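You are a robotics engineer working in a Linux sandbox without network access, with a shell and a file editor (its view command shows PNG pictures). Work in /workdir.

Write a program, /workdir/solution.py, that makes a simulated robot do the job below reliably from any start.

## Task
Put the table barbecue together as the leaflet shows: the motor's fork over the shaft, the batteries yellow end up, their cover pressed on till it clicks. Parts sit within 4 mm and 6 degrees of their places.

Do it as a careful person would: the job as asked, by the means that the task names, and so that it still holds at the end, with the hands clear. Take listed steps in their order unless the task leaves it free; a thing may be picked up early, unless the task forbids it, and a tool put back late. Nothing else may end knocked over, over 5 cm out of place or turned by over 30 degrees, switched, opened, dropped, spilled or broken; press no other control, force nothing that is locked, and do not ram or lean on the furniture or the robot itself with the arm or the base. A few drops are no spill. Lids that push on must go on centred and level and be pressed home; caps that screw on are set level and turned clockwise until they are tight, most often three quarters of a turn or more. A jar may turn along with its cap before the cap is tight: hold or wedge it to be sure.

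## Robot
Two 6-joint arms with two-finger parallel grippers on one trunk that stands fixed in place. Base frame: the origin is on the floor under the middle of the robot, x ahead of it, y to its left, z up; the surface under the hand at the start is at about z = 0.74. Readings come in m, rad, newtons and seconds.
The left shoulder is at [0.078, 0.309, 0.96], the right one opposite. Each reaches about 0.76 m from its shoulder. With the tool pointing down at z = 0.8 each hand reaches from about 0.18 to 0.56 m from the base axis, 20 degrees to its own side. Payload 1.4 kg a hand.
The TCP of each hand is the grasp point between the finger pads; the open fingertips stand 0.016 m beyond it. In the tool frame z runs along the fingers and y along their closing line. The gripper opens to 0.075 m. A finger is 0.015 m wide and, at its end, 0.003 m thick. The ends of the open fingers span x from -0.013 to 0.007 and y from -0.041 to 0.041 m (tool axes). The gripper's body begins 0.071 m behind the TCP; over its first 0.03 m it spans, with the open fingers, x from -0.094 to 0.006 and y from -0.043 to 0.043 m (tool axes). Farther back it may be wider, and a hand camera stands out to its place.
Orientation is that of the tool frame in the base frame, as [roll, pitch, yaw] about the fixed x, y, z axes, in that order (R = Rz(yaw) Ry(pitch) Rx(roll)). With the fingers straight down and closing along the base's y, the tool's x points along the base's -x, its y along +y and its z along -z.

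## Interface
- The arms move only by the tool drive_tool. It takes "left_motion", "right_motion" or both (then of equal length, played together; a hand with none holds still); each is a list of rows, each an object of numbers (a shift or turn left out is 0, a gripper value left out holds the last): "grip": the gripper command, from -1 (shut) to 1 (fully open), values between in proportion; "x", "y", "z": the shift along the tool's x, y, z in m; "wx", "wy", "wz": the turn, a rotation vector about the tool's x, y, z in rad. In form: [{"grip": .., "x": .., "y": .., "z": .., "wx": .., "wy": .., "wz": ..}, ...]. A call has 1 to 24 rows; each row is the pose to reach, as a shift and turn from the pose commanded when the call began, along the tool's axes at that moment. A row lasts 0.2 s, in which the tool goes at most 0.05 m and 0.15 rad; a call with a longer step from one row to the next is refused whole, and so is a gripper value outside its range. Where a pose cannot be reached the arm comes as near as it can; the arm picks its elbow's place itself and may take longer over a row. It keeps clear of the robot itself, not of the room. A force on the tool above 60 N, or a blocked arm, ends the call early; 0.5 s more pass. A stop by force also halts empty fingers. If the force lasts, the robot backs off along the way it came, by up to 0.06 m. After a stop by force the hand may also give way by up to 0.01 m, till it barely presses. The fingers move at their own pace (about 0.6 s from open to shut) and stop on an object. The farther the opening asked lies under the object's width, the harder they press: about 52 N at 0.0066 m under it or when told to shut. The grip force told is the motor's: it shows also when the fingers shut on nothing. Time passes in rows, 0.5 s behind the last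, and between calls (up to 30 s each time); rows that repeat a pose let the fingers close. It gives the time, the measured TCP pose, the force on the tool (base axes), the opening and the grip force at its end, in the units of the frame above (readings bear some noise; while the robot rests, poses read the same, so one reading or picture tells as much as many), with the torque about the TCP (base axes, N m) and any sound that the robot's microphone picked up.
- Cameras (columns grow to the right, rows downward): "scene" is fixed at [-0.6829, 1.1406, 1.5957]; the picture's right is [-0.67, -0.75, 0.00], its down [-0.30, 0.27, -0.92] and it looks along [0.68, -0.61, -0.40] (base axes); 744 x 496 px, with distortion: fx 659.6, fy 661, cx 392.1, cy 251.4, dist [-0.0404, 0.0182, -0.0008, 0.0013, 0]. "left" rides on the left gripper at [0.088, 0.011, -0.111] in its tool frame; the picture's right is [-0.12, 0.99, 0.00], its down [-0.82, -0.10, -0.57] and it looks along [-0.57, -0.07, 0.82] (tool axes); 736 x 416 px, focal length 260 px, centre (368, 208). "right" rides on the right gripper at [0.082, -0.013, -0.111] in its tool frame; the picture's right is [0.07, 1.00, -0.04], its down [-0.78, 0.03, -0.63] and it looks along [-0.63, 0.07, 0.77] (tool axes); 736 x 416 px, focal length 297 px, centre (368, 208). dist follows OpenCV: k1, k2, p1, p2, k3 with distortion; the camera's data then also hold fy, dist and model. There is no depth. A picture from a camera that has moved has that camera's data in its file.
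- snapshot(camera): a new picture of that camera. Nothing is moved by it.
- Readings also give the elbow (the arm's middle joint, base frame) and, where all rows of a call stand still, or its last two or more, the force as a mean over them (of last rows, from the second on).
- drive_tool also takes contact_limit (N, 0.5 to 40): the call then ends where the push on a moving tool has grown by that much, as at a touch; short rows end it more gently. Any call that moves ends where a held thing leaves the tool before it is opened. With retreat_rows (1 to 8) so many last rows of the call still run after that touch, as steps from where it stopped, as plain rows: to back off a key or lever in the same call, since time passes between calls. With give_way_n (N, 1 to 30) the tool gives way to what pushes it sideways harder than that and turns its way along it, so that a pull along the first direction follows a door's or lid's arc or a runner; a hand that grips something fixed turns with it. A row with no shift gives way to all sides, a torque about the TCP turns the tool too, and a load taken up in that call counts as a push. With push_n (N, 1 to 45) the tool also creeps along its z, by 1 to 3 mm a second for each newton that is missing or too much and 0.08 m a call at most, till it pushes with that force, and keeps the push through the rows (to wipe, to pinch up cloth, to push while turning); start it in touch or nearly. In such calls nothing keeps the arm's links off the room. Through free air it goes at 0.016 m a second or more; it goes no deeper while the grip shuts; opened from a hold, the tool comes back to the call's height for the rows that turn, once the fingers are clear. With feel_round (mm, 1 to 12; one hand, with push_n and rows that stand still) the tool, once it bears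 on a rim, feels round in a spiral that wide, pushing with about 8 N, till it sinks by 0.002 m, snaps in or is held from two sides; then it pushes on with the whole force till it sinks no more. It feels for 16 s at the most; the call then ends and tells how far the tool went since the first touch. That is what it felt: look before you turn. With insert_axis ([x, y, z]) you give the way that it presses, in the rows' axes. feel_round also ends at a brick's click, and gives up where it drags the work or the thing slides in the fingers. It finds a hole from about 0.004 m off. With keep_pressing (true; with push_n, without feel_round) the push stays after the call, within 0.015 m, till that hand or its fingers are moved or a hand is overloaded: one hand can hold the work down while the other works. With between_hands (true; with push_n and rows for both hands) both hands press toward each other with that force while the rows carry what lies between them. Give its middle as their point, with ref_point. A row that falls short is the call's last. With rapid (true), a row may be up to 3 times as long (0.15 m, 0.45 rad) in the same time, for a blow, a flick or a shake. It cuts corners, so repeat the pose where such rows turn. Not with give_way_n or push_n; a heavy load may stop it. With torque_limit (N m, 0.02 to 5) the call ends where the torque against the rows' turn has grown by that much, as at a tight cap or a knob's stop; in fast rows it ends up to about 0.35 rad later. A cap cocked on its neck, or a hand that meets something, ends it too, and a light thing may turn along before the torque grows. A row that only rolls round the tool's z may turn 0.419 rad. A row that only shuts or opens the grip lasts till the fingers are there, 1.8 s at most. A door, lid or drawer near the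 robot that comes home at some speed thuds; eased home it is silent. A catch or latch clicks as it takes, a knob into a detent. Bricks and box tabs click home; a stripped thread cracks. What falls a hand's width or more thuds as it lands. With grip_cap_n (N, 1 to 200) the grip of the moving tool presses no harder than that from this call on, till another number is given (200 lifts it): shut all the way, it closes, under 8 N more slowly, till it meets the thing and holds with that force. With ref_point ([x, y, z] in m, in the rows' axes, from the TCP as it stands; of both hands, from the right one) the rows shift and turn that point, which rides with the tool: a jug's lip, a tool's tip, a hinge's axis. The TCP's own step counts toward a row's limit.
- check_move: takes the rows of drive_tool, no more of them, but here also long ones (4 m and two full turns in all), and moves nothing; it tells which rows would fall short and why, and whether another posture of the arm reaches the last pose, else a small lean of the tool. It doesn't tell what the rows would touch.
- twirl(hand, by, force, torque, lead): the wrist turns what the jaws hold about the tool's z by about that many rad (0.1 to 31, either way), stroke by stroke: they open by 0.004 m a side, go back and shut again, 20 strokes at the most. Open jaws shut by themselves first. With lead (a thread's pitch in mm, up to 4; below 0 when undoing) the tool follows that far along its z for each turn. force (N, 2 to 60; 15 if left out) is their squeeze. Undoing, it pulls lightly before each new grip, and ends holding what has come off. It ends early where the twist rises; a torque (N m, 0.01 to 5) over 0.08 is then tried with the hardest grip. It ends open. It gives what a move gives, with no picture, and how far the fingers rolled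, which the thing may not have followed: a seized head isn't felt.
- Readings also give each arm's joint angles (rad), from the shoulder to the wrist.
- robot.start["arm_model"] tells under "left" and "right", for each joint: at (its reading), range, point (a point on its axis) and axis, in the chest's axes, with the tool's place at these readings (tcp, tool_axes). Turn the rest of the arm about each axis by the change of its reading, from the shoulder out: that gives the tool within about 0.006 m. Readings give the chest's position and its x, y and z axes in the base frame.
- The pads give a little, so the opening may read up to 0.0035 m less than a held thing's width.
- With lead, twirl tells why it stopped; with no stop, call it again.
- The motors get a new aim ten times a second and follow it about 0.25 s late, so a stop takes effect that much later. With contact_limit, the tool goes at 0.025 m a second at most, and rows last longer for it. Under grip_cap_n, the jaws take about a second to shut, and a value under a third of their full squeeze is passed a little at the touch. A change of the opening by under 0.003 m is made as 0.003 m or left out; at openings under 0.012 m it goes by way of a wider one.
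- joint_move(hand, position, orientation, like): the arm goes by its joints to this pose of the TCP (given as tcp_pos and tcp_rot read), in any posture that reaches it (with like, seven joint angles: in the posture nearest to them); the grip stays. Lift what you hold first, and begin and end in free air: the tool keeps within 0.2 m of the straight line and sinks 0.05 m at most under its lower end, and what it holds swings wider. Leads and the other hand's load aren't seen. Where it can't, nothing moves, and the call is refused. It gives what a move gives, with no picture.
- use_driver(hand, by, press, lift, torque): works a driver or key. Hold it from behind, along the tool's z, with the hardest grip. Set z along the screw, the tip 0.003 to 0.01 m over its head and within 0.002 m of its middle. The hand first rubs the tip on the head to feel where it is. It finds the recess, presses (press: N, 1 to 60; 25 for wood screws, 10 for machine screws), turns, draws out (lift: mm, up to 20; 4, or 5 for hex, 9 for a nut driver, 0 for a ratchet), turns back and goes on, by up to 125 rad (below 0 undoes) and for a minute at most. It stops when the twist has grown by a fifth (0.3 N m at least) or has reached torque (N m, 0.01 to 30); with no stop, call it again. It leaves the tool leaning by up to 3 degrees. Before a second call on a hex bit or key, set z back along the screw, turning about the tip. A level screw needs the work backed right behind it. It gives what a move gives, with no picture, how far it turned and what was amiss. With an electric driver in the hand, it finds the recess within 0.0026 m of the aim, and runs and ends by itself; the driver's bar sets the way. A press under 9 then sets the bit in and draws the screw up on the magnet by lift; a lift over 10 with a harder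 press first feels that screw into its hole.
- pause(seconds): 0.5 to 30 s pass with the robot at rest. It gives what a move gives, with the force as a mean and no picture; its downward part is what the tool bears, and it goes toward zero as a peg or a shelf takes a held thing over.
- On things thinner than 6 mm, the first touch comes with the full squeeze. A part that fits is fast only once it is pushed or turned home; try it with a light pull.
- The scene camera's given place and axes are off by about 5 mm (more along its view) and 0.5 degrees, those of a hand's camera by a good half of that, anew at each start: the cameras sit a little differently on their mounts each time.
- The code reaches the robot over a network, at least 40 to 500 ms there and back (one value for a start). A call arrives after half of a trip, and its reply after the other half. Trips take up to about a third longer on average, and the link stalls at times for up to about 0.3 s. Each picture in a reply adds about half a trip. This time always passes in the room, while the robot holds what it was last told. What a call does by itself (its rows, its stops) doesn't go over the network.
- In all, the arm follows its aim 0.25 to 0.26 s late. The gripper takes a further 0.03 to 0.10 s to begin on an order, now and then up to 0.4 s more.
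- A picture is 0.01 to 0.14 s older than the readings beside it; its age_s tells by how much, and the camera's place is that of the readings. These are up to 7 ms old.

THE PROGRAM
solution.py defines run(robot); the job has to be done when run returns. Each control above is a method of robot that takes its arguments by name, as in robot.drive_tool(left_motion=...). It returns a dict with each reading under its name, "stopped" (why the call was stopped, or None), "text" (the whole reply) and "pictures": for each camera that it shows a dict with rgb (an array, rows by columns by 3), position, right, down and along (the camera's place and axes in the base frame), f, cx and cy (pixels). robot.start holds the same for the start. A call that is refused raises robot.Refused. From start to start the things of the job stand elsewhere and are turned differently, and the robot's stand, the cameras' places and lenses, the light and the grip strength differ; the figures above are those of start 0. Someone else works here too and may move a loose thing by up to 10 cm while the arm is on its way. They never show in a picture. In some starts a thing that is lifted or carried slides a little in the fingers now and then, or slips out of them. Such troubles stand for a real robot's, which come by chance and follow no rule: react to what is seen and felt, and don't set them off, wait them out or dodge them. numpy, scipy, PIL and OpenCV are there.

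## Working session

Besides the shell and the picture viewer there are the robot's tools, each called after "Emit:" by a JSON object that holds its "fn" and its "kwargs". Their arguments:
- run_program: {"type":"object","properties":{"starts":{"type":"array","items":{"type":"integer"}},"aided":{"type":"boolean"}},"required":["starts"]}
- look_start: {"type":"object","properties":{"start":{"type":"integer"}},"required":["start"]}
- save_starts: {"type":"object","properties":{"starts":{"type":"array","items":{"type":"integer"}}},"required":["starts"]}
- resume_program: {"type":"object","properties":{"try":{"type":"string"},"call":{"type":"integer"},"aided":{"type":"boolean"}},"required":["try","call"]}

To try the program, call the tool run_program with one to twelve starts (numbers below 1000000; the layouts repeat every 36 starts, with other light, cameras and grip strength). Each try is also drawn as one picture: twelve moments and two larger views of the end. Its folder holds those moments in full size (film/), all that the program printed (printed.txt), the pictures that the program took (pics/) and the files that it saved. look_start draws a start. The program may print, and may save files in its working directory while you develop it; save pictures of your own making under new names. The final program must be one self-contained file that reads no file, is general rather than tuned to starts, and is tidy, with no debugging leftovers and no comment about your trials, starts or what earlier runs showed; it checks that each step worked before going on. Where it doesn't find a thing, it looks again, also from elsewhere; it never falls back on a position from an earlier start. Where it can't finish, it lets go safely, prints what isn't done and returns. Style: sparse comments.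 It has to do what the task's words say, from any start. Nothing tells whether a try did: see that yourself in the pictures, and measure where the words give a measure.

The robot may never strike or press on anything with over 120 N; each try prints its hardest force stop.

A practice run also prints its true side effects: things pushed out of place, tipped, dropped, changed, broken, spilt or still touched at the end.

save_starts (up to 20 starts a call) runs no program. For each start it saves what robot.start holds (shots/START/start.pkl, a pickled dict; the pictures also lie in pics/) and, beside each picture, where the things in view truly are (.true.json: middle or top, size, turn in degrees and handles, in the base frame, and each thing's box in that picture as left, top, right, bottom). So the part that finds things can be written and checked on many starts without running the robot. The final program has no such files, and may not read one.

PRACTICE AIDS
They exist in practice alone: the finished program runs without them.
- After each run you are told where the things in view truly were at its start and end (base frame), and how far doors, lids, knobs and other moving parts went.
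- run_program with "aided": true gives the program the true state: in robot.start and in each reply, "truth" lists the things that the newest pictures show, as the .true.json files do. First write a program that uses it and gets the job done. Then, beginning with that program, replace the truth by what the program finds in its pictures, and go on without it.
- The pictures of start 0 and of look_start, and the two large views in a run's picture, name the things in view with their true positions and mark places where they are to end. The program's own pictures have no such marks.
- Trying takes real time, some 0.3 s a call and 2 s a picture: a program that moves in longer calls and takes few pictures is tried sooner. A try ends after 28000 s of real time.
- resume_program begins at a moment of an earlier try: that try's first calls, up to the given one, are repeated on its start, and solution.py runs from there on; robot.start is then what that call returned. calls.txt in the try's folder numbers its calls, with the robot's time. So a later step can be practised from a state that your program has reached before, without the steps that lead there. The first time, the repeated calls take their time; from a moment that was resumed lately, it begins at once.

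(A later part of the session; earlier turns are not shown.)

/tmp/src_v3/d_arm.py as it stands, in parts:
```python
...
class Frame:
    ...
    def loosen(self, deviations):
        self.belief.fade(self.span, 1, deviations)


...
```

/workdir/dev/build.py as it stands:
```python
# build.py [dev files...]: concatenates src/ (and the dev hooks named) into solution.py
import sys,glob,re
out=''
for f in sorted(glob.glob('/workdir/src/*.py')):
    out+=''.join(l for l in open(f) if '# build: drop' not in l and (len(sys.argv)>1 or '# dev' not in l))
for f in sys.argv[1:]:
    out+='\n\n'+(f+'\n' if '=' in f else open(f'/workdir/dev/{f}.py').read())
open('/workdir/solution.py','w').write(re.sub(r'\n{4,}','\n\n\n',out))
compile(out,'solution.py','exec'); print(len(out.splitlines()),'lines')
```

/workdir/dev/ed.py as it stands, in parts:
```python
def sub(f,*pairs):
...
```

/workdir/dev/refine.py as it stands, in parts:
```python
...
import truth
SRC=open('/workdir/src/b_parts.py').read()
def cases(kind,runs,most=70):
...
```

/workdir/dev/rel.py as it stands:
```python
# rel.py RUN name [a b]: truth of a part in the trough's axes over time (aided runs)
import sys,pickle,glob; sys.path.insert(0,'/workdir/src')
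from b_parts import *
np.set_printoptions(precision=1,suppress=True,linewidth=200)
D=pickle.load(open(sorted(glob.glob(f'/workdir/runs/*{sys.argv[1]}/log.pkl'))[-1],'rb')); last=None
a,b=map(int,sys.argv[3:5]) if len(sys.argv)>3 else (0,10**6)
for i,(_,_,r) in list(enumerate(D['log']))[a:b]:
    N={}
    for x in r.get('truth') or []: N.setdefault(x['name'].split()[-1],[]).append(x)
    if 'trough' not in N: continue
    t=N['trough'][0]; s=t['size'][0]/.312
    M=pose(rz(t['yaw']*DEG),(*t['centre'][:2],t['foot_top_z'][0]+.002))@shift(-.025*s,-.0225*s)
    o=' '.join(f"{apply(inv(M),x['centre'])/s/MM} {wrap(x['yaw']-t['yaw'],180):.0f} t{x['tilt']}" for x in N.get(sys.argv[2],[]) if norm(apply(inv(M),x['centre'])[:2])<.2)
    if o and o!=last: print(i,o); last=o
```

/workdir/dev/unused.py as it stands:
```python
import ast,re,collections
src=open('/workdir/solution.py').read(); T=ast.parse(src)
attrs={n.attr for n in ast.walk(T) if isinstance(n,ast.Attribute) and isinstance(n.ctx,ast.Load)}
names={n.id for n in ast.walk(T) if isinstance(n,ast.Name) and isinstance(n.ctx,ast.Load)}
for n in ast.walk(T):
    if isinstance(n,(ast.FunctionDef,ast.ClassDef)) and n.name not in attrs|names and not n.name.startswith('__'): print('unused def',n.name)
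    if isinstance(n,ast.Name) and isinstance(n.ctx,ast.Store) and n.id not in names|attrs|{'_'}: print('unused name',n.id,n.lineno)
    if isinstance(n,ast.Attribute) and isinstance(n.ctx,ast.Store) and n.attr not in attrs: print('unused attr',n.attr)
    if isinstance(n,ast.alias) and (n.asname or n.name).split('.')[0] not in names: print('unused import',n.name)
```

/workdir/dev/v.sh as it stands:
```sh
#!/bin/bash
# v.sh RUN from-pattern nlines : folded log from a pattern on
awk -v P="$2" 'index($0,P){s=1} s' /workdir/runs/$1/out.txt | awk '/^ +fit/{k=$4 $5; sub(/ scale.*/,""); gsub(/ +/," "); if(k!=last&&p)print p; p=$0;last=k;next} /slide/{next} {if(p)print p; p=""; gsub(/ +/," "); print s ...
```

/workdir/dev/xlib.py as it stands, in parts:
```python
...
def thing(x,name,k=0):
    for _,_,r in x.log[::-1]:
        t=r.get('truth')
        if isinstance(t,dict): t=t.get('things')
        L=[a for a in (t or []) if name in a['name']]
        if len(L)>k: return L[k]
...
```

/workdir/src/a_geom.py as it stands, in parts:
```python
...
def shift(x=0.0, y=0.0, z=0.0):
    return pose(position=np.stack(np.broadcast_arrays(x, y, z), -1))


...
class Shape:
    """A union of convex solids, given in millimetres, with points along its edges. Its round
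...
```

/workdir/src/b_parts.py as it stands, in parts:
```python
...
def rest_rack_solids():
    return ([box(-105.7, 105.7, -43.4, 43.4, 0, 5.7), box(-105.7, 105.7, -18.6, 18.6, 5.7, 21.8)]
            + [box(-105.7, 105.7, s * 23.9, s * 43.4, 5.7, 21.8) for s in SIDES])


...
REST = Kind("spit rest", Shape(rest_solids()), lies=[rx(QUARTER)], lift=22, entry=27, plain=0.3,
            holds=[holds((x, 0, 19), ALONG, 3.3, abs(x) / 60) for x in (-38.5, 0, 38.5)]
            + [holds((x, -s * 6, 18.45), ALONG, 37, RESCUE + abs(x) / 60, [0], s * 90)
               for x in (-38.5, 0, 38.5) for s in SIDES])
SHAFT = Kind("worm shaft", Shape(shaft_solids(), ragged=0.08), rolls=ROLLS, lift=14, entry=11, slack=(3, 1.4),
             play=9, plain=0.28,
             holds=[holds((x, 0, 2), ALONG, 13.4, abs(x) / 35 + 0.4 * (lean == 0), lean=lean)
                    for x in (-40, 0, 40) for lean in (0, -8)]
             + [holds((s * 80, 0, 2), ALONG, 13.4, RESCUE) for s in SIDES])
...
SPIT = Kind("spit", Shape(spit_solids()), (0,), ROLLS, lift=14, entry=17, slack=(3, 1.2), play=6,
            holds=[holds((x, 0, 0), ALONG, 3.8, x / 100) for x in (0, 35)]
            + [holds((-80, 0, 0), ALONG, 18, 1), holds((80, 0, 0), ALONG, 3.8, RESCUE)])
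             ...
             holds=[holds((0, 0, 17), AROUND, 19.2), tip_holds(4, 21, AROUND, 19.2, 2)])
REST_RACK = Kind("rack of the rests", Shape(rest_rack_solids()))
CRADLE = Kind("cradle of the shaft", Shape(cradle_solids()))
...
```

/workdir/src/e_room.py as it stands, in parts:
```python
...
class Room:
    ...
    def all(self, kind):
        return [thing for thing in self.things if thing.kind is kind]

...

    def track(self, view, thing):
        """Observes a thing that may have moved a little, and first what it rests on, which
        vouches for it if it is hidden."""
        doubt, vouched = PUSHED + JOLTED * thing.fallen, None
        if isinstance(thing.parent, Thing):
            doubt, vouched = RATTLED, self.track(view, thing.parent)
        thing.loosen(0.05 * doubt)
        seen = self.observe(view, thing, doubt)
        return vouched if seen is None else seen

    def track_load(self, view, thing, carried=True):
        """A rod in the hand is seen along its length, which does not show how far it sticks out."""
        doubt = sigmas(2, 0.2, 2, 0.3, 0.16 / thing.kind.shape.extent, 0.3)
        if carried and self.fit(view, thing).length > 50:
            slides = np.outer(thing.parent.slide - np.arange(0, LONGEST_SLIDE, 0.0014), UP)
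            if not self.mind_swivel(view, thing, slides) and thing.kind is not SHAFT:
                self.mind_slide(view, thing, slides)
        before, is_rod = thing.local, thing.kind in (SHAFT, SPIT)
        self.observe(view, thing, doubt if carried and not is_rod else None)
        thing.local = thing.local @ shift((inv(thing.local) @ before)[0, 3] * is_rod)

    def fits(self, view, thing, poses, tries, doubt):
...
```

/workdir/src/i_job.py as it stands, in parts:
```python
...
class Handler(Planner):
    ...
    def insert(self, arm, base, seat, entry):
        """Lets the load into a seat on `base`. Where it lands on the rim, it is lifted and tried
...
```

```bash
cd /workdir && grep -n "racked spit rest" runs/042_start303/out.txt runs/050_start324/out.txt; W=110 X='STATE' dev/v.sh 042_start303 "STATE 185" 60; python dev/rel.py 042_start303 rest 180 260 | tail -12
```

```text
runs/042_start303/out.txt:669:  racked spit rest [ 0.57 21.23 31.84]
runs/042_start303/out.txt:749:  racked spit rest [ -6.28 -21.23  31.84]
runs/050_start324/out.txt:584:  racked spit rest [ 0.   21.19 31.78]
runs/050_start324/out.txt:652:  racked spit rest [  0.   -21.19  31.78]
 cost 0.4 0.1
NOTE rest:r37@20 186
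 fit 1472 pic 187 rack of the rests 0.89/1165 d [-0.5 -0.3 0.2 -0. 0. -0.1]
 fit 1474 pic 187 spit rest 0.57/1065 d [-0.1 4.4 0.1 1.6 -0.2 -0. ]
 fit 1476 pic 190 rack of the rests 0.91/1250 d [ 0.2 0.2 0.2 0. -0. 0.1]
 fit 1478 pic 190 spit rest 0.67/1212 d [-0.4 0.6 0.1 1. -0.2 0.3]
 width 0.0034 miss [ 0.17 -1.48 1.05 -0.22 0.27 -0.11]
 offset [ 0.77 1.52 0.36 -0.27 -0.24 -0.01]
 fit 1479 pic 193 spit rest 0.69/680 d [-1.6 0.1 0.8 0.8 -0.1 0. ]
 fit 1534 pic 195 spit rest 0.67/672 d [-1.1 0.4 1.3 0.1 0. 0.1]
 fit 1536 pic 197 trough 0.57/2742 d [ 1.3 -2.2 -0.2 -0.4 -0. -0.1]
 fit 1591 pic 197 spit rest 0.57/688 d [ 0. 0.3 -0.2 0.4 0. -0.2]
 over [-0. -0.] [ 0.02 0.54 42.03 -0.04 -0.22 0.02] miss [ 0.11 -0.56 2.15 0.02 0.23 0.02] [ 0. 0.4 -1.5]
 fit 1593 pic 199 trough 0.55/2662 d [ 0.1 -0.9 -0.3 0.1 0.1 -0.2]
 fit 1648 pic 199 spit rest 0.61/687 d [ 0.1 0.3 -0.2 0.3 -0. -0.1]
 over [-0. -0.] [-1.34 0.86 34.76 0.22 0.2 -0.29] miss [ 1.28 -0.62 -0.06 -0.19 -0.22 -0.29] [ 0.5 1.3 -1.7]
 over [-0. -0.] [-0.15 0.35 29.22 -0.03 0.06 -0.31] miss [ 0.12 -0.3 -1.6 0.04 -0.06 -0.31] [ 2.7 3.7 -0.8]
 down 26 [ 1.48 0.43 -0.96 0.36 -0.42 -0.33] [ 2.9 2.4 -1.7]
 down 22 [ 2.11 0.66 1. 0.47 -0.51 -0.24] [ 1.8 1.1 -1.1]
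 down 18 [ 2.53 0.5 0.47 0.36 -0.52 -0.39] [ 0.9 0.2 -1.1]
 down 14 [ 2.06 0.84 -0.17 0.36 -0.57 -0.27] [ 2. 2.5 -0.9]
 down 10 [ 1.99 0.78 -0.3 0.47 -0.67 -0.23] [ 3.6 3.6 -0.3]
 down 6 [ 2.01 0.51 0.56 0.34 -0.57 -0.33] [-1.3 -1.4 -2.5]
 down 2 [ 2.33 0.46 0.63 0.34 -0.56 -0.33] [-1.1 -1.8 -2.4]
 down 0 [ 2.15 0.33 1.56 0.58 -0.35 -0.29] [4. 3.7 3.6]
 fit 1650 pic 210 trough 0.55/2325 d [-1. -0.2 -0.6 -0.1 0.1 0.1]
 fit 1705 pic 210 spit rest 0.66/685 d [-0.2 -0. 0.1 0.1 0.3 -0.1]
 lowered [-2.6 -0.4 1.9 -0.7 0.2 -0.4]
 fit 1707 pic 215 trough 0.53/4066 d [ 0.9 -0.2 -0.4 0.1 0. -0. ]
 fit 1713 pic 215 spit rest 0.70/1072 d [-0.3 -0. 0.2 -0. 0.1 0. ]
 end spit rest [True] [ 2.9 -0.2 1.4 -0.5 -0.5 -0.1]
 cost 0.0 0.0
NOTE shaft:r79@0 216
 fit 1715 pic 217 cradle of the shaft 0.80/958 d [-0.4 2.3 0. 0.1 -0. 0. ]
 fit 1717 pic 217 worm shaft 0.65/614 d [-1.1 0.4 -0.1 0. 0.1 -0.1]
 fit 1719 pic 220 cradle of the shaft 0.80/982 d [ 0.7 0.5 0.3 -0. -0.1 0.2]
 fit 1721 pic 220 worm shaft 0.62/634 d [-0. 0.1 0. -0. -0. -0. ]
 width 0.0129 miss [ 0.17 -0.54 -0.57 -0.03 0.06 0.23]
 offset [ 0.22 0.81 -0.44 -0.02 0.01 -0.05]
 fit 1722 pic 223 worm shaft 0.51/420 d [ 0. 0.2 0.1 0. -0. 0. ]
 fit 1756 pic 225 worm shaft 0.50/420 d [-0. -0.1 -0. -0. -0.1 -0. ]
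 fit 1758 pic 229 trough 0.56/3020 d [ 2.1 -0.2 -2.4 -0.1 -0.4 -0.4]
 fit 1792 pic 229 worm shaft 0.37/440 d [ 0. -0.3 -0.2 0. -0.1 -0. ]
 over [-0. -0.] [-0.26 1.01 22.12 -0.1 -0.11 0.05] miss [ 0.32 -0.99 -1.13 0.09 0.14 0.06] [ 1.9 0.3 -0.8]
 fit 1794 pic 231 trough 0.54/3052 d [ 0.7 0.8 -0.3 0.1 -0.1 -0. ]
 fit 1828 pic 231 worm shaft 0.34/440 d [ 0. -0.1 -0.2 -0. 0.2 -0.1]
 over [-0. -0.] [ 0.11 0.17 18.69 -0.13 -0.12 -0.01] miss [-0.1 -0.2 0.38 0.13 0.14 -0. ] [ 3.9 1.4 -0.7]
 over [-0. -0.] [ 0.18 0.07 15.34 -0.13 -0.12 -0.01] miss [-0.17 -0.11 1.01 0.12 0.13 -0.01] [-2.3 0.2 -0.9]
 down 9 [-1.05 0.57 0.36 0.12 0.13 0.05] [ 1.6 0.1 -1.3]
 down 5 [-0.52 0.16 0.89 0.12 0.13 -0.01] [ 0.4 0.6 -0.5]
 down 1 [-0.5 0.24 1.35 0.12 0.13 0.04] [ 2. 0.3 -1.1]
 down 0 [-0.79 -0.17 1.55 0.11 0.18 0.04] [-1.8 -0.9 -0.7]
 fit 1830 pic 238 trough 0.50/3103 d [-0.6 1.2 -0.3 0. -0. 0.1]
 fit 1864 pic 238 worm shaft 0.37/440 d [ 0. -0.2 -0.2 -0. -0. -0. ]
 lowered [ 0.6 0.6 1.6 -0.1 -0.3 -0.1]
 fit 1866 pic 243 trough 0.56/3918 d [ 1.4 -0.4 -1.2 -0. -0.2 -0. ]
 fit 1871 pic 243 worm shaft 0.55/599 d [-0.2 0.1 -1. 0. -0.5 -0.1]
 end worm shaft [True] [ 1.7 0.8 -2.3 -0. 0.2 -0.1]
 cost 0.4 0.0
NOTE motor:r35@0 244
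198 [ -0.9  73.7 115. ] 0 t0 [  4.6 -76.5 154.1] 0 t1
200 [ -0.9  73.7 115. ] 0 t0 [  2.8 -74.4 147.2] 0 t2
201 [ -0.9  73.7 115. ] 0 t0 [  3.8 -74.5 141.4] 0 t2
202 [ -0.9  73.7 115. ] 0 t0 [  1.8 -75.3 136.5] 0 t1
203 [ -0.9  73.7 115. ] 0 t0 [  0.7 -76.2 135.5] 0 t1
204 [ -0.9  73.7 115. ] 0 t0 [  0.8 -75.2 131.6] 0 t1
205 [ -0.9  73.7 115. ] 0 t0 [  0.8 -75.2 126.8] 0 t1
206 [ -0.9  73.7 115. ] 0 t0 [  0.8 -75.2 121.9] 0 t1
207 [ -0.9  73.7 115. ] 0 t0 [  0.8 -75.2 119.9] 0 t1
208 [ -0.9  73.7 115. ] 0 t0 [  0.8 -75.2 116. ] 0 t1
209 [ -0.9  73.7 115. ] 0 t0 [  0.8 -75.2 115. ] 0 t1
211 [ -0.9  73.7 115. ] 0 t0 [  0.8 -75.2 115. ] 0 t0
```

```bash
cd /workdir && cat > /tmp/e.py <<'EOF'
import sys; sys.path.insert(0,'/workdir/dev')
from ed import sub
sub('src/e_room.py',
'''        thing.loosen(0.05 * doubt)
        seen = self.observe(view, thing, doubt)
        return vouched if seen is None else seen

    def track_load(self, view, thing, carried=True):
        """A rod in the hand is seen along its length, which does not show how far it sticks out."""
''','''        thing.loosen(0.05 * doubt)
        observe = self.observe_across if thing.parent in self.all(REST_RACK) else self.observe
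        seen = observe(view, thing, doubt)
        return vouched if seen is None else seen

    def track_load(self, view, thing, carried=True):
''',
'''        before, is_rod = thing.local, thing.kind in (SHAFT, SPIT)
        self.observe(view, thing, doubt if carried and not is_rod else None)
        thing.local = thing.local @ shift((inv(thing.local) @ before)[0, 3] * is_rod)
''','''        if thing.kind in (REST, SHAFT, SPIT):
            self.observe_across(view, thing)
        else:
            self.observe(view, thing, doubt if carried else None)
''',
'''    def track(self, view, thing):
''','''    def observe_across(self, view, thing, doubt=None):
        """Observes a long part from along its length, which does not show how it lies lengthwise."""
        before = thing.local
        seen = self.observe(view, thing, doubt)
        thing.local = thing.local @ shift((inv(thing.local) @ before)[0, 3])
        return seen

    def track(self, view, thing):
''')
sub('src/b_parts.py','Shape(rest_rack_solids()))','Shape(rest_rack_solids()), plain=0.36)')
EOF
python /tmp/e.py && python dev/build.py hook r0 && grep -n "find rack of the rests\|find battery\|find cradle\|find cog guard\|find motor\|find battery cover" runs/0[345]*/out.txt | awk -F'find ' '{print $2}' | sed 's/\[ */[/g' | awk -F'[' '{split($3,a," "); k=$1; if(!(k in m)||a[2]<m[k])m[k]=a[2]; l[k]=l[k] " " a[2]} END{for(k in m){n=split(l[k],v," "); asort(v); print k, v[1],v[2],v[3],v[4],v[5],v[6],v[int(n/2)],n}}' 2>&1 | head; W=110 X='down\|STATE' dev/v.sh 050_start324 "STATE 167" 45
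```

```text
2851 lines
cog guard  0.7 0.71 0.71 0.72 0.72 0.72 0.77 71
rack of the rests  0.34 0.34 0.35 0.35 0.36 0.37 0.45 74
cradle of the shaft  0.41 0.42 0.43 0.43 0.44 0.44 0.5 70
motor  0.26 0.59 0.59 0.62 0.63 0.63 0.71 84
battery cover  0.52 0.53 0.54 0.54 0.55 0.55 0.65 71
battery  0.36 0.43 0.44 0.46 0.46 0.48 0.63 144
 cost 0.2 0.2
NOTE rest:r37@20 168
 fit 1123 pic 169 rack of the rests 0.78/600 d [ 0.6 0.6 0.2 -0.1 -0. 0.1]
 fit 1125 pic 169 spit rest 0.60/928 d [-0.7 4.1 -0.1 1.6 0. 0.1]
 fit 1127 pic 172 rack of the rests 0.80/735 d [-0.2 -0.4 -0.4 0. -0. -0.1]
 fit 1129 pic 172 spit rest 0.58/1034 d [-0.1 0.9 -0.5 1.1 0. -0. ]
 width 0.0032 miss [-0.35 -0.2 1.12 0.02 0.1 0.25]
 offset [ 0.84 0.45 0.47 -0.16 -0.12 0.28]
 fit 1130 pic 175 spit rest 0.60/616 d [ 0.2 0.5 -0.2 0.9 0. 0.1]
 fit 1166 pic 177 spit rest 0.70/619 d [-0.1 -0.2 -0. -0.2 0.1 0.3]
 fit 1168 pic 180 trough 0.61/1349 d [ 0.1 -0.7 -0.1 -0. 0.1 -0. ]
 fit 1223 pic 180 spit rest 0.65/627 d [-1.6 -0.3 0.5 0.2 -0. -0.2]
 over [-0. -0.] [ 0.17 0.69 37.75 0.16 -0.03 -0.14] miss [-0.09 -0.61 -0.81 -0.16 0.02 -0.14] [-4.5 -2.8 -2.7]
 fit 1225 pic 182 trough 0.63/1334 d [ 0.1 -0.7 0. -0. 0.1 -0. ]
 fit 1261 pic 182 spit rest 0.67/628 d [-1.5 -0.2 1. 0.2 0.3 -0.1]
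 over [-0. -0.] [ 0.5 0.32 32.93 0.02 0.01 -0.19] miss [-0.47 -0.34 -0.62 -0.02 -0. -0.19] [ 1.6 1.3 -1.1]
 over [-0. -0.] [ 0.06 0.1 29.42 0.02 0.01 -0.19] miss [-0.06 -0.08 -0.13 -0.02 0. -0.19] [ 1.1 0.1 -1.1]
NOTE x 192
 over [-0.4 -0.8] [-0.54 -0.48 34.19 0.03 -0.02 -0.08] miss [ 0.18 -0.29 0.64 -0.03 0.02 -0.08] [ 1. 0.8 -1.9]
 over [-0.4 -0.8] [-0.71 -0.1 29.09 0.03 -0.02 -0.2 ] miss [ 0.39 -0.64 -0.47 -0.03 0.02 -0.2 ] [ 0.4 0.4 -0.7
NOTE x 202
 fit 1263 pic 203 trough 0.64/1332 d [ 1.2 -0.4 0.1 -0.1 0.1 0.1]
 fit 1299 pic 203 spit rest 0.68/625 d [-0.8 -0.2 0.7 0.1 0.3 -0.1]
 over [ 0.8 -0.8] [ 0.39 0.17 33.73 0.04 -0.11 -0.25] miss [ 0.55 -0.9 0.17 -0.06 0.11 -0.25] [-0.4 0.3 -1.3]
 over [ 0.8 -0.8] [ 0.33 -0.19 29.52 0.05 -0.12 0.04] miss [ 0.57 -0.54 -0.03 -0.06 0.11 0.04] [ 0.7 0.6 -1.3]
 fit 1301 pic 213 trough 0.62/1125 d [-0.4 0.6 -0.9 -0. 0.2 0.3]
 fit 1354 pic 213 spit rest 0.53/611 d [ 0. 0. 0.3 -0.1 0.4 -0. ]
NOTE slid18 214
 fit 1356 pic 213 spit rest 0.58/621 d [-0.5 -0.1 0.7 0. 0.4 -0.1]
 lowered [ 0.3 -0.9 -13.3 -0.1 0.1 -0.1]
 fit 1358 pic 218 trough 0.58/2662 d [-0.4 1.1 0.4 0.1 0.1 0.3]
 fit 1364 pic 218 spit rest 0.59/916 d [0.1 0.2 0.2 0.2 0. 0.1]
 end spit rest [True] [ 0.2 -0.6 0.1 -0.2 0. 0. ]
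 cost 1.0 0.2
NOTE rest:r39@40 219
 fit 1366 pic 220 rack of the rests 0.82/979 d [ 1.2 4.7 0.5 -0. -0.1 0. ]
 fit 1368 pic 220 spit rest 0.43/831 d [-1.1 -3.3 0. 0.4 -0. 0.2]
 fit 1370 pic 223 rack of the rests 0.86/973 d [-0.1 1.7 -0.4 -0.1 -0. -0. ]
 fit 1372 pic 223 spit rest 0.37/1094 d [-1.6 -0.1 -0.2 0.5 -0.1 0.1]
 width 0.0032 miss [ 1.06 -0.25 0.88 0.06 -0.26 0.09]
 offset [ 2.82 -0.44 -0.14 -0.01 0.5 -0.06]
 fit 1373 pic 226 spit rest 0.74/814 d [-4.5 -0.4 1.8 0.5 0.5 0.4]
 fit 1409 pic 228 spit rest 0.65/870 d [-0.8 -0.2 0.1 0.1 0.2 -0. ]
 fit 1411 pic 232 trough 0.50/1974 d [ 2.6 -2.1 -0.7 -0.1 0. -0.5]
 fit 1445 pic 232 spit rest 0.35/814 d [ 0.2 -0.7 0.1 0.2 0.1 -0.4]
```

```bash
cd /workdir && python dev/build.py hook 'UNTIL=3' r9 r0
```

```text
2857 lines
```

Emit:
{"fn": "run_program", "kwargs": {"starts": [324,303], "aided": true}}

```text
start 324: the program ran to its end; ended at 500 s after 230 calls; force stops 0; side effects: none; picture: runs/051_start324/film.png
truly, at the start (base frame, m): barbecue trough middle [0.64, -0.092, 0.82], turned -173.0 degrees; charcoal grate middle [0.388, -0.016, 0.767], turned -106.0 degrees; notched spit rest middle [0.466, -0.328, 0.776], turned 1.0 degrees; notched spit rest middle [0.465, -0.287, 0.776], turned 1.0 degrees; brass worm shaft middle [0.378, -0.399, 0.761], turned -6.0 degrees; red spit motor middle [0.331, -0.204, 0.772], turned -109.0 degrees; blue battery middle [0.459, -0.206, 0.763], turned -28.0 degrees; blue battery middle [0.414, -0.559, 0.763], turned 86.0 degrees; cogged spit middle [0.473, 0.387, 0.763], turned -99.0 degrees; cogged spit middle [0.466, 0.343, 0.763], turned -99.0 degrees; cogged spit middle [0.46, 0.297, 0.763], turned -99.0 degrees; cogged spit middle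 [0.453, 0.253, 0.763], turned -99.0 degrees; cogged spit middle [0.446, 0.207, 0.763], turned -99.0 degrees; cogged spit middle [0.439, 0.163, 0.763], turned -99.0 degrees; red cog guard middle [0.435, -0.487, 0.752], turned 4.0 degrees; battery cover middle [0.626, -0.415, 0.754], turned 26.0 degrees
truly, at the end (base frame, m): barbecue trough middle [0.463, -0.058, 0.82], turned -149.0 degrees; charcoal grate middle [0.472, -0.025, 0.814], turned -149.0 degrees; notched spit rest middle [0.512, -0.089, 0.853], turned 31.0 degrees; notched spit rest middle [0.435, 0.037, 0.853], turned 31.0 degrees; brass worm shaft middle [0.378, -0.399, 0.761], turned -6.0 degrees; red spit motor middle [0.331, -0.204, 0.772], turned -109.0 degrees; blue battery middle [0.459, -0.206, 0.763], turned -28.0 degrees; blue battery middle [0.414, -0.559, 0.763], turned 86.0 degrees; cogged spit middle [0.473, 0.387, 0.763], turned -99.0 degrees; cogged spit middle [0.466, 0.343, 0.763], turned -99.0 degrees; cogged spit middle [0.46, 0.297, 0.763], turned -99.0 degrees; cogged spit middle [0.453, 0.253, 0.763], turned -99.0 degrees; cogged spit middle [0.446, 0.207, 0.763], turned -99.0 degrees; cogged spit middle [0.439, 0.163, 0.763], turned -99.0 degrees; red cog guard middle [0.435, -0.487, 0.752], turned 4.0 degrees; battery cover middle [0.626, -0.415, 0.754], turned 26.0 degrees
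closer:rack of the rests0.33 closer:cradle of the shaft0.43 drag:r5/5>-137 grate:r17@40 slid3 c slid-3 drag:r8/8>-148 stray0:4.1 grate:r15@20 c rest:r37@20 Not done: worm shaft, motor, battery, battery, battery cover, spit, spit, spit, spit, spit, spit, cog guard, the cover's click. 734s

start 303: the program ran to its end; ended at 376 s after 210 calls; force stops 0; side effects: none; picture: runs/051_start303/film.png
truly, at the start (base frame, m): barbecue trough middle [0.529, -0.114, 0.82], turned -94.0 degrees; charcoal grate middle [0.32, -0.066, 0.764], turned -95.0 degrees; notched spit rest middle [0.331, -0.376, 0.773], turned -9.0 degrees; notched spit rest middle [0.338, -0.333, 0.773], turned -9.0 degrees; brass worm shaft middle [0.366, -0.45, 0.758], turned 179.0 degrees; red spit motor middle [0.306, -0.248, 0.769], turned 40.0 degrees; blue battery middle [0.664, -0.521, 0.76], turned -150.0 degrees; blue battery middle [0.53, -0.392, 0.76], turned 14.0 degrees; cogged spit middle [0.479, 0.346, 0.76], turned -91.0 degrees; cogged spit middle [0.478, 0.299, 0.76], turned -91.0 degrees; cogged spit middle [0.477, 0.25, 0.76], turned -91.0 degrees; cogged spit middle [0.476, 0.204, 0.76], turned -91.0 degrees; cogged spit middle [0.476, 0.156, 0.76], turned -91.0 degrees; cogged spit middle [0.475, 0.108, 0.76], turned -91.0 degrees; red cog guard middle [0.355, -0.568, 0.749], turned -154.0 degrees; battery cover middle [0.718, -0.325, 0.751], turned -15.0 degrees
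truly, at the end (base frame, m): barbecue trough middle [0.396, -0.07, 0.82], turned -175.0 degrees; charcoal grate middle [0.419, -0.044, 0.814], turned -175.0 degrees; notched spit rest middle [0.427, -0.121, 0.854], turned 5.0 degrees; notched spit rest middle [0.413, 0.031, 0.854], turned 5.0 degrees; brass worm shaft middle [0.366, -0.45, 0.758], turned 179.0 degrees; red spit motor middle [0.306, -0.248, 0.769], turned 40.0 degrees; blue battery middle [0.664, -0.521, 0.76], turned -150.0 degrees; blue battery middle [0.53, -0.392, 0.76], turned 14.0 degrees; cogged spit middle [0.479, 0.346, 0.76], turned -91.0 degrees; cogged spit middle [0.478, 0.299, 0.76], turned -91.0 degrees; cogged spit middle [0.477, 0.25, 0.76], turned -91.0 degrees; cogged spit middle [0.476, 0.204, 0.76], turned -91.0 degrees; cogged spit middle [0.476, 0.156, 0.76], turned -91.0 degrees; cogged spit middle [0.475, 0.108, 0.76], turned -91.0 degrees; red cog guard middle [0.355, -0.568, 0.749], turned -154.0 degrees; battery cover middle [0.718, -0.325, 0.751], turned -15.0 degrees
grate:r16@30 drag:r16/16>-174 stray0:4.3 grate:r14@10 c c rest:r36@10 rest:r37@20 Not done: worm shaft, motor, battery, battery, battery cover, spit, spit, spit, spit, spit, spit, cog guard, the cover's click. 614s
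```

```bash
cd /workdir && python dev/build.py && python dev/unused.py && cp solution.py /tmp/final_v5.py
```

```text
2708 lines
unused def run
```

Emit:
{"fn": "run_program", "kwargs": {"starts": [330,331,332,333,334,335,336,337]}}

```text
start 330: the program ran to its end; ended at 1314 s after 812 calls; force stops 0; side effects: none; picture: runs/052_start330/film.png
truly, at the start (base frame, m): barbecue trough middle [0.611, 0.019, 0.814], turned -94.0 degrees; charcoal grate middle [0.376, 0.017, 0.759], turned -78.0 degrees; notched spit rest middle [0.442, -0.272, 0.768], turned -12.0 degrees; notched spit rest middle [0.451, -0.23, 0.768], turned -12.0 degrees; brass worm shaft middle [0.469, -0.362, 0.753], turned -177.0 degrees; red spit motor middle [0.651, -0.267, 0.764], turned 51.0 degrees; blue battery middle [0.497, -0.519, 0.755], turned 80.0 degrees; blue battery middle [0.612, -0.511, 0.755], turned 69.0 degrees; cogged spit middle [0.511, 0.504, 0.755], turned -96.0 degrees; cogged spit middle [0.506, 0.458, 0.755], turned -96.0 degrees; cogged spit middle [0.501, 0.41, 0.755], turned -96.0 degrees; cogged spit middle [0.496, 0.363, 0.755], turned -96.0 degrees; cogged spit middle [0.491, 0.316, 0.755], turned -96.0 degrees; cogged spit middle [0.486, 0.269, 0.755], turned -96.0 degrees; red cog guard middle [0.495, -0.455, 0.744], turned 11.0 degrees; battery cover middle [0.753, -0.301, 0.746], turned -140.0 degrees
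truly, at the end (base frame, m): barbecue trough middle [0.453, -0.002, 0.814], turned -156.0 degrees; charcoal grate middle [0.467, 0.029, 0.808], turned -156.0 degrees; notched spit rest middle [0.498, -0.041, 0.849], turned 24.0 degrees; notched spit rest middle [0.438, 0.099, 0.849], turned 24.0 degrees; brass worm shaft middle [0.509, -0.06, 0.844], turned -156.0 degrees; red spit motor middle [0.362, -0.125, 0.838], turned -156.0 degrees; cogged spit middle [0.544, 0.102, 0.867], turned 23.0 degrees; cogged spit middle [0.506, 0.091, 0.867], turned -157.0 degrees; cogged spit middle [0.471, 0.074, 0.867], turned -157.0 degrees; cogged spit middle [0.435, 0.058, 0.867], turned -157.0 degrees; cogged spit middle [0.398, 0.042, 0.867], turned -157.0 degrees; cogged spit middle [0.363, 0.026, 0.867], turned -157.0 degrees; red cog guard middle [0.514, -0.076, 0.898], turned 24.0 degrees; battery cover middle [0.357, -0.127, 0.879], turned 24.0 degrees; shaft block middle [0.482, -0.361, 0.743], turned -87.0 degrees; spit rack middle [0.537, 0.383, 0.745], turned -96.0 degrees
The barbecue is put together.

start 331: the program ran to its end; ended at 1034 s after 641 calls; force stops 0; side effects: none; picture: runs/052_start331/film.png
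truly, at the start (base frame, m): barbecue trough middle [0.553, -0.153, 0.82], turned -102.0 degrees; charcoal grate middle [0.359, -0.072, 0.765], turned -94.0 degrees; notched spit rest middle [0.385, -0.42, 0.774], turned 7.0 degrees; notched spit rest middle [0.38, -0.377, 0.774], turned 7.0 degrees; brass worm shaft middle [0.384, -0.484, 0.759], turned -176.0 degrees; red spit motor middle [0.306, -0.281, 0.77], turned 116.0 degrees; blue battery middle [0.726, -0.472, 0.761], turned -57.0 degrees; blue battery middle [0.747, -0.416, 0.761], turned 53.0 degrees; cogged spit middle [0.458, 0.345, 0.76], turned -88.0 degrees; cogged spit middle [0.46, 0.298, 0.76], turned -88.0 degrees; cogged spit middle [0.462, 0.251, 0.76], turned -88.0 degrees; cogged spit middle [0.464, 0.203, 0.76], turned -88.0 degrees; cogged spit middle [0.466, 0.156, 0.76], turned -88.0 degrees; cogged spit middle [0.468, 0.108, 0.76], turned -88.0 degrees; red cog guard middle [0.42, -0.639, 0.749], turned -158.0 degrees; battery cover middle [0.592, -0.39, 0.751], turned -73.0 degrees
truly, at the end (base frame, m): barbecue trough middle [0.415, -0.059, 0.82], turned -174.0 degrees; charcoal grate middle [0.438, -0.035, 0.814], turned -174.0 degrees; notched spit rest middle [0.431, 0.043, 0.855], turned 6.0 degrees; notched spit rest middle [0.446, -0.11, 0.855], turned 6.0 degrees; brass worm shaft middle [0.449, -0.131, 0.85], turned -174.0 degrees; red spit motor middle [0.29, -0.147, 0.844], turned -174.0 degrees; cogged spit middle [0.533, 0.014, 0.873], turned -175.0 degrees; cogged spit middle [0.493, 0.009, 0.873], turned -174.0 degrees; cogged spit middle [0.454, 0.005, 0.873], turned -175.0 degrees; cogged spit middle [0.415, 0.001, 0.873], turned -175.0 degrees; cogged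 spit middle [0.375, -0.002, 0.873], turned -174.0 degrees; cogged spit middle [0.336, -0.006, 0.873], turned -175.0 degrees; red cog guard middle [0.45, -0.149, 0.904], turned -174.0 degrees; battery cover middle [0.284, -0.148, 0.885], turned 5.0 degrees; shaft block middle [0.384, -0.483, 0.748], turned -86.0 degrees; slotted block middle [0.383, -0.398, 0.748], turned -83.0 degrees
The barbecue is put together.

start 332: the program ran to its end; ended at 1020 s after 671 calls; force stops 0; side effects: none; picture: runs/052_start332/film.png
truly, at the start (base frame, m): barbecue trough middle [0.564, -0.013, 0.83], turned -87.0 degrees; charcoal grate middle [0.368, -0.006, 0.777], turned -85.0 degrees; notched spit rest middle [0.384, -0.308, 0.785], turned -3.0 degrees; notched spit rest middle [0.387, -0.269, 0.785], turned -3.0 degrees; brass worm shaft middle [0.453, -0.374, 0.771], turned 177.0 degrees; red spit motor middle [0.384, -0.201, 0.782], turned 92.0 degrees; blue battery middle [0.711, -0.274, 0.773], turned -58.0 degrees; blue battery middle [0.687, -0.219, 0.773], turned -79.0 degrees; cogged spit middle [0.363, 0.407, 0.773], turned -87.0 degrees; cogged spit middle [0.366, 0.362, 0.773], turned -87.0 degrees; cogged spit middle [0.368, 0.317, 0.773], turned -87.0 degrees; cogged spit middle [0.371, 0.271, 0.773], turned -87.0 degrees; cogged spit middle [0.374, 0.226, 0.773], turned -87.0 degrees; cogged spit middle [0.376, 0.181, 0.773], turned -87.0 degrees; red cog guard middle [0.498, -0.546, 0.762], turned -7.0 degrees; battery cover middle [0.542, -0.462, 0.764], turned -111.0 degrees
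truly, at the end (base frame, m): barbecue trough middle [0.423, -0.01, 0.83], turned -167.0 degrees; charcoal grate middle [0.442, 0.018, 0.824], turned -167.0 degrees; notched spit rest middle [0.459, -0.054, 0.863], turned 13.0 degrees; notched spit rest middle [0.425, 0.088, 0.863], turned 13.0 degrees; brass worm shaft middle [0.464, -0.074, 0.858], turned -167.0 degrees; red spit motor middle [0.316, -0.108, 0.852], turned -167.0 degrees; cogged spit middle [0.526, 0.074, 0.88], turned -167.0 degrees; cogged spit middle [0.49, 0.064, 0.88], turned -167.0 degrees; cogged spit middle [0.453, 0.057, 0.88], turned -167.0 degrees; cogged spit middle [0.416, 0.048, 0.88], turned -167.0 degrees; cogged spit middle [0.38, 0.039, 0.88], turned -167.0 degrees; cogged spit middle [0.343, 0.03, 0.88], turned -167.0 degrees; red cog guard middle [0.469, -0.091, 0.91], turned 13.0 degrees; battery cover middle [0.311, -0.11, 0.892], turned 13.0 degrees; shaft block middle [0.453, -0.374, 0.761], turned -93.0 degrees; slotted block middle [0.385, -0.289, 0.761], turned -93.0 degrees
The barbecue is put together.

start 333: the program ran to its end; ended at 1171 s after 798 calls; force stops 0; side effects: none; picture: runs/052_start333/film.png
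truly, at the start (base frame, m): barbecue trough middle [0.51, -0.062, 0.828], turned -77.0 degrees; charcoal grate middle [0.303, -0.062, 0.776], turned -81.0 degrees; notched spit rest middle [0.361, -0.337, 0.785], turned 5.0 degrees; notched spit rest middle [0.356, -0.293, 0.785], turned 5.0 degrees; brass worm shaft middle [0.4, -0.411, 0.771], turned 7.0 degrees; red spit motor middle [0.268, -0.217, 0.781], turned -77.0 degrees; blue battery middle [0.372, -0.568, 0.773], turned 54.0 degrees; blue battery middle [0.439, -0.533, 0.773], turned -61.0 degrees; cogged spit middle [0.33, 0.354, 0.772], turned -59.0 degrees; cogged spit middle [0.352, 0.316, 0.772], turned -59.0 degrees; cogged spit middle [0.376, 0.277, 0.772], turned -58.0 degrees; cogged spit middle [0.398, 0.239, 0.772], turned -59.0 degrees; cogged spit middle [0.421, 0.2, 0.772], turned -60.0 degrees; cogged spit middle [0.444, 0.162, 0.772], turned -59.0 degrees; red cog guard middle [0.406, -0.477, 0.761], turned -1.0 degrees; battery cover middle [0.628, -0.378, 0.763], turned -100.0 degrees
truly, at the end (base frame, m): barbecue trough middle [0.418, -0.054, 0.828], turned -138.0 degrees; charcoal grate middle [0.421, -0.022, 0.823], turned 42.0 degrees; notched spit rest middle [0.375, 0.033, 0.861], turned 42.0 degrees; notched spit rest middle [0.469, -0.075, 0.861], turned 42.0 degrees; brass worm shaft middle [0.485, -0.091, 0.857], turned 42.0 degrees; red spit motor middle [0.373, -0.191, 0.851], turned -138.0 degrees; cogged spit middle [0.469, 0.066, 0.878], turned -139.0 degrees; cogged spit middle [0.441, 0.041, 0.878], turned -139.0 degrees; cogged spit middle [0.413, 0.017, 0.878], turned -139.0 degrees; cogged spit middle [0.384, -0.006, 0.878], turned -139.0 degrees; cogged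 spit middle [0.358, -0.033, 0.878], turned -139.0 degrees; cogged spit middle [0.329, -0.057, 0.878], turned -138.0 degrees; red cog guard middle [0.495, -0.103, 0.908], turned 42.0 degrees; battery cover middle [0.369, -0.195, 0.89], turned -139.0 degrees; shaft block middle [0.4, -0.411, 0.76], turned -83.0 degrees; slotted block middle [0.358, -0.315, 0.76], turned -85.0 degrees
The barbecue is put together.

start 334: the program ran to its end; ended at 1128 s after 579 calls; force stops 0; side effects: none; picture: runs/052_start334/film.png
truly, at the start (base frame, m): barbecue trough middle [0.497, 0.003, 0.821], turned -104.0 degrees; charcoal grate middle [0.289, 0.079, 0.766], turned -91.0 degrees; notched spit rest middle [0.41, -0.252, 0.775], turned -5.0 degrees; notched spit rest middle [0.414, -0.209, 0.775], turned -5.0 degrees; brass worm shaft middle [0.362, -0.323, 0.76], turned 171.0 degrees; red spit motor middle [0.262, -0.109, 0.771], turned -111.0 degrees; blue battery middle [0.513, -0.457, 0.762], turned 3.0 degrees; blue battery middle [0.202, -0.246, 0.762], turned -164.0 degrees; cogged spit middle [0.369, 0.543, 0.762], turned -85.0 degrees; cogged spit middle [0.372, 0.496, 0.762], turned -85.0 degrees; cogged spit middle [0.376, 0.45, 0.762], turned -85.0 degrees; cogged spit middle [0.38, 0.402, 0.762], turned -85.0 degrees; cogged spit middle [0.384, 0.355, 0.762], turned -85.0 degrees; cogged spit middle [0.388, 0.308, 0.762], turned -85.0 degrees; red cog guard middle [0.414, -0.392, 0.75], turned -3.0 degrees; battery cover middle [0.589, -0.293, 0.752], turned -43.0 degrees
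truly, at the end (base frame, m): barbecue trough middle [0.397, 0.022, 0.821], turned -130.0 degrees; charcoal grate middle [0.395, 0.057, 0.815], turned 50.0 degrees; notched spit rest middle [0.336, 0.104, 0.856], turned 51.0 degrees; notched spit rest middle [0.454, 0.006, 0.856], turned 51.0 degrees; brass worm shaft middle [0.47, -0.008, 0.851], turned -130.0 degrees; red spit motor middle [0.371, -0.129, 0.845], turned -130.0 degrees; cogged spit middle [0.428, 0.157, 0.874], turned -130.0 degrees; cogged spit middle [0.404, 0.126, 0.874], turned -130.0 degrees; cogged spit middle [0.379, 0.096, 0.874], turned -130.0 degrees; cogged spit middle [0.353, 0.066, 0.874], turned -130.0 degrees; cogged spit middle [0.328, 0.036, 0.874], turned -130.0 degrees; cogged spit middle [0.304, 0.005, 0.874], turned -130.0 degrees; spit rack middle [0.417, 0.429, 0.751], turned -85.0 degrees; shaft block middle [0.362, -0.323, 0.749], turned -99.0 degrees; slotted block middle [0.412, -0.232, 0.749], turned -95.0 degrees
The barbecue is put together.

start 335: the program ran to its end; ended at 983 s after 625 calls; force stops 0; side effects: none; picture: runs/052_start335/film.png
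truly, at the start (base frame, m): barbecue trough middle [0.562, -0.117, 0.815], turned -92.0 degrees; charcoal grate middle [0.36, -0.063, 0.761], turned -100.0 degrees; notched spit rest middle [0.416, -0.341, 0.77], turned 15.0 degrees; notched spit rest middle [0.406, -0.303, 0.77], turned 15.0 degrees; brass worm shaft middle [0.378, -0.429, 0.755], turned 178.0 degrees; red spit motor middle [0.373, -0.231, 0.766], turned -113.0 degrees; blue battery middle [0.571, -0.56, 0.757], turned -9.0 degrees; blue battery middle [0.704, -0.233, 0.757], turned 79.0 degrees; cogged spit middle [0.493, 0.359, 0.757], turned -98.0 degrees; cogged spit middle [0.486, 0.313, 0.757], turned -98.0 degrees; cogged spit middle [0.48, 0.266, 0.757], turned -98.0 degrees; cogged spit middle [0.473, 0.221, 0.757], turned -98.0 degrees; cogged spit middle [0.467, 0.175, 0.757], turned -98.0 degrees; cogged spit middle [0.46, 0.129, 0.757], turned -98.0 degrees; red cog guard middle [0.375, -0.573, 0.745], turned -5.0 degrees; battery cover middle [0.614, -0.378, 0.747], turned -99.0 degrees
truly, at the end (base frame, m): barbecue trough middle [0.436, -0.045, 0.815], turned -175.0 degrees; charcoal grate middle [0.459, -0.021, 0.809], turned -175.0 degrees; notched spit rest middle [0.454, 0.054, 0.849], turned 5.0 degrees; notched spit rest middle [0.465, -0.096, 0.849], turned 5.0 degrees; brass worm shaft middle [0.469, -0.117, 0.845], turned -175.0 degrees; red spit motor middle [0.312, -0.13, 0.838], turned -175.0 degrees; cogged spit middle [0.554, 0.024, 0.867], turned -176.0 degrees; cogged spit middle [0.515, 0.021, 0.867], turned -176.0 degrees; cogged spit middle [0.477, 0.017, 0.867], turned -176.0 degrees; cogged spit middle [0.437, 0.015, 0.867], turned -175.0 degrees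; cogged spit middle [0.399, 0.012, 0.867], turned -175.0 degrees; cogged spit middle [0.36, 0.007, 0.867], turned -175.0 degrees; red cog guard middle [0.47, -0.135, 0.897], turned 5.0 degrees; battery cover middle [0.307, -0.13, 0.879], turned 5.0 degrees; shaft block middle [0.378, -0.429, 0.745], turned -92.0 degrees; slotted block middle [0.411, -0.322, 0.745], turned -75.0 degrees
The barbecue is put together.

start 336: the program ran to its end; ended at 1007 s after 637 calls; force stops 0; side effects: none; picture: runs/052_start336/film.png
truly, at the start (base frame, m): barbecue trough middle [0.622, -0.121, 0.82], turned 19.0 degrees; charcoal grate middle [0.337, -0.003, 0.768], turned -115.0 degrees; notched spit rest middle [0.328, -0.32, 0.776], turned -3.0 degrees; notched spit rest middle [0.33, -0.276, 0.776], turned -3.0 degrees; brass worm shaft middle [0.325, -0.4, 0.762], turned -174.0 degrees; red spit motor middle [0.352, -0.219, 0.772], turned 91.0 degrees; blue battery middle [0.496, -0.307, 0.764], turned -84.0 degrees; blue battery middle [0.582, -0.491, 0.764], turned 108.0 degrees; cogged spit middle [0.441, 0.394, 0.763], turned -96.0 degrees; cogged spit middle [0.436, 0.35, 0.763], turned -96.0 degrees; cogged spit middle [0.432, 0.305, 0.763], turned -96.0 degrees; cogged spit middle [0.427, 0.261, 0.763], turned -96.0 degrees; cogged spit middle [0.422, 0.215, 0.763], turned -96.0 degrees; cogged spit middle [0.418, 0.171, 0.763], turned -96.0 degrees; red cog guard middle [0.335, -0.472, 0.753], turned 8.0 degrees; battery cover middle [0.365, -0.584, 0.754], turned 51.0 degrees
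truly, at the end (base frame, m): barbecue trough middle [0.371, -0.083, 0.82], turned -173.0 degrees; charcoal grate middle [0.393, -0.059, 0.814], turned 7.0 degrees; notched spit rest middle [0.384, 0.014, 0.853], turned 7.0 degrees; notched spit rest middle [0.401, -0.13, 0.853], turned 7.0 degrees; brass worm shaft middle [0.404, -0.151, 0.849], turned -173.0 degrees; red spit motor middle [0.255, -0.169, 0.842], turned -173.0 degrees; cogged spit middle [0.481, -0.011, 0.87], turned -173.0 degrees; cogged spit middle [0.445, -0.016, 0.87], turned -173.0 degrees; cogged spit middle [0.406, -0.021, 0.87], turned -173.0 degrees; cogged spit middle [0.37, -0.026, 0.87], turned -173.0 degrees; cogged spit middle [0.333, -0.03, 0.87], turned -173.0 degrees; cogged spit middle [0.295, -0.034, 0.87], turned -173.0 degrees; red cog guard middle [0.407, -0.168, 0.9], turned 7.0 degrees; battery cover middle [0.249, -0.169, 0.882], turned 7.0 degrees; shaft block middle [0.325, -0.4, 0.752], turned -84.0 degrees; slotted block middle [0.329, -0.298, 0.752], turned -93.0 degrees
The barbecue is put together.

start 337: the program ran to its end; ended at 1022 s after 651 calls; force stops 0; side effects: none; picture: runs/052_start337/film.png
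truly, at the start (base frame, m): barbecue trough middle [0.735, -0.023, 0.827], turned -3.0 degrees; charcoal grate middle [0.346, -0.022, 0.772], turned -89.0 degrees; notched spit rest middle [0.407, -0.314, 0.781], turned 6.0 degrees; notched spit rest middle [0.402, -0.271, 0.781], turned 6.0 degrees; brass worm shaft middle [0.39, -0.415, 0.766], turned -167.0 degrees; red spit motor middle [0.378, -0.192, 0.777], turned -89.0 degrees; blue battery middle [0.603, -0.277, 0.768], turned 46.0 degrees; blue battery middle [0.506, -0.155, 0.768], turned -12.0 degrees; cogged spit middle [0.356, 0.421, 0.767], turned -82.0 degrees; cogged spit middle [0.363, 0.375, 0.767], turned -82.0 degrees; cogged spit middle [0.37, 0.327, 0.767], turned -82.0 degrees; cogged spit middle [0.377, 0.28, 0.767], turned -81.0 degrees; cogged spit middle [0.383, 0.234, 0.767], turned -82.0 degrees; cogged spit middle [0.39, 0.187, 0.767], turned -82.0 degrees; red cog guard middle [0.488, -0.549, 0.756], turned -8.0 degrees; battery cover middle [0.756, -0.289, 0.758], turned 20.0 degrees
truly, at the end (base frame, m): barbecue trough middle [0.415, -0.01, 0.827], turned -162.0 degrees; charcoal grate middle [0.431, 0.02, 0.821], turned -162.0 degrees; notched spit rest middle [0.409, 0.093, 0.861], turned 18.0 degrees; notched spit rest middle [0.455, -0.054, 0.861], turned 18.0 degrees; brass worm shaft middle [0.461, -0.075, 0.857], turned -162.0 degrees; red spit motor middle [0.312, -0.122, 0.851], turned -162.0 degrees; cogged spit middle [0.514, 0.085, 0.88], turned -163.0 degrees; cogged spit middle [0.478, 0.073, 0.88], turned -163.0 degrees; cogged spit middle [0.44, 0.062, 0.88], turned -162.0 degrees; cogged spit middle [0.403, 0.049, 0.88], turned -163.0 degrees; cogged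 spit middle [0.365, 0.037, 0.88], turned -162.0 degrees; cogged spit middle [0.327, 0.025, 0.88], turned -163.0 degrees; red cog guard middle [0.469, -0.091, 0.911], turned 18.0 degrees; battery cover middle [0.306, -0.124, 0.892], turned -162.0 degrees; shaft block middle [0.39, -0.416, 0.755], turned -77.0 degrees; spit rack middle [0.411, 0.31, 0.757], turned -82.0 degrees
The barbecue is put together.
```

```bash
cd /workdir && cat dev/meas.py && head -c 900 dev/ends48.txt; ls runs/052_start330; ls runs/052_start330/film | head -20
```

```text
# meas.py FILE: offsets (mm) from the seats, from the end lists typed as: start | trough x y yaw | grate | rest | rest | shaft | motor | 6 spits | guard | cover
import sys; sys.path.insert(0,'/workdir/src')
from b_parts import *
from scipy.optimize import least_squares
np.set_printoptions(precision=1,suppress=True,linewidth=200)
for line in open(sys.argv[1]):
    v=np.array(line.split(),float); n,yaw=v[0],v[3]; p=np.r_[v[1:3],v[4:]].reshape(-1,2)
    def local(q): return (p-q[:2])@rz(q[2]*DEG)[:2,:2]/q[3]
    L=local([*(p[2]+p[3])/2,yaw,1])
    if L[2,1]<L[3,1]: p[[2,3]]=p[[3,2]]
    p[6:12]=p[6:12][np.argsort(L[6:12,0])]
    N=np.array([(25,22.5),(0,0),(0,74.85),(0,-74.85),(0,96.6),(154.75,96.45)]+[(x,-37.2) for x in sorted(NOTCHES)]+[(0,113.8),(160.2,96.6)])
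    W=np.ones((14,2)); W[0]=2; W[1]=0; W[4,0]=0; W[6:12,1]=0; W[12]=0
    r=least_squares(lambda q:np.r_[np.nan_to_num((local(q)-N)*W).ravel(),1.5*(q[2]-yaw)],[*(p[2]+p[3])/2,yaw,1])
    o=(local(r.x)-N)*r.x[3]; d=norm(o,axis=1)
    print(int(n),f'scale {r.x[3]:.3f} grate {d[1]:.1f} rests',d[2:4],f'shaft {d[4]:.1f} motor {d[5]:.1f} spits y',o[6:12,1],f'guard {d[12]:.1f} cover {d[13]:.1f}  MAX {np.nanmax(d[1:]):.1f}')
322 346 -69 180 371 -47 372 27 371 -122 372 -142 216 -143 468 -11 430 -11 392 -11 352 -10 314 -9 275 -11 371 -160 210 -143
323 366 -100 -173 nan nan 396 -148 377 -3 399 -169 248 -188 476 -26 438 -32 401 -38 364 -42 327 -47 288 -50 401 -186 243 -188
325 411 -44 -127 408 -12 350 31 465 -54 483 -66 393 -186 435 85 413 55 391 25 368 -4 345 -34 325 -64 496 -75 390 -190
326 371 74 -168 392 101 406 27 376 175 410 6 259 -26 478 157 441 150 402 142 364 135 327 127 289 119 415 -10 254 -27
327 422 36 -175 444 61 438 135 453 -14 456 -34 299 -50 539 108 500 102 462 99 423 96 383 92 345 89 457 -52 294 -51
328 401 -27 -133 400 7 348 58 456 -44 470 -59 365 -171 441 101 414 74 387 46 362 17 336 -11 309 -38 485 -71 361 -175
329 448 3 -130 447 36 391 82 503 -12 519 -25 422 -141 479 131 455 102 432 73 407 45 383 16 358 -13 532 -35 418 -145
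calls.txt
film
film.png
pics
printed.txt
solution.py
00_0s.png
01_40s.png
02_99s.png
03_125s.png
04_208s.png
05_319s.png
06_440s.png
07_609s.png
08_848s.png
09_991s.png
10_1157s.png
11_1314s.png
```

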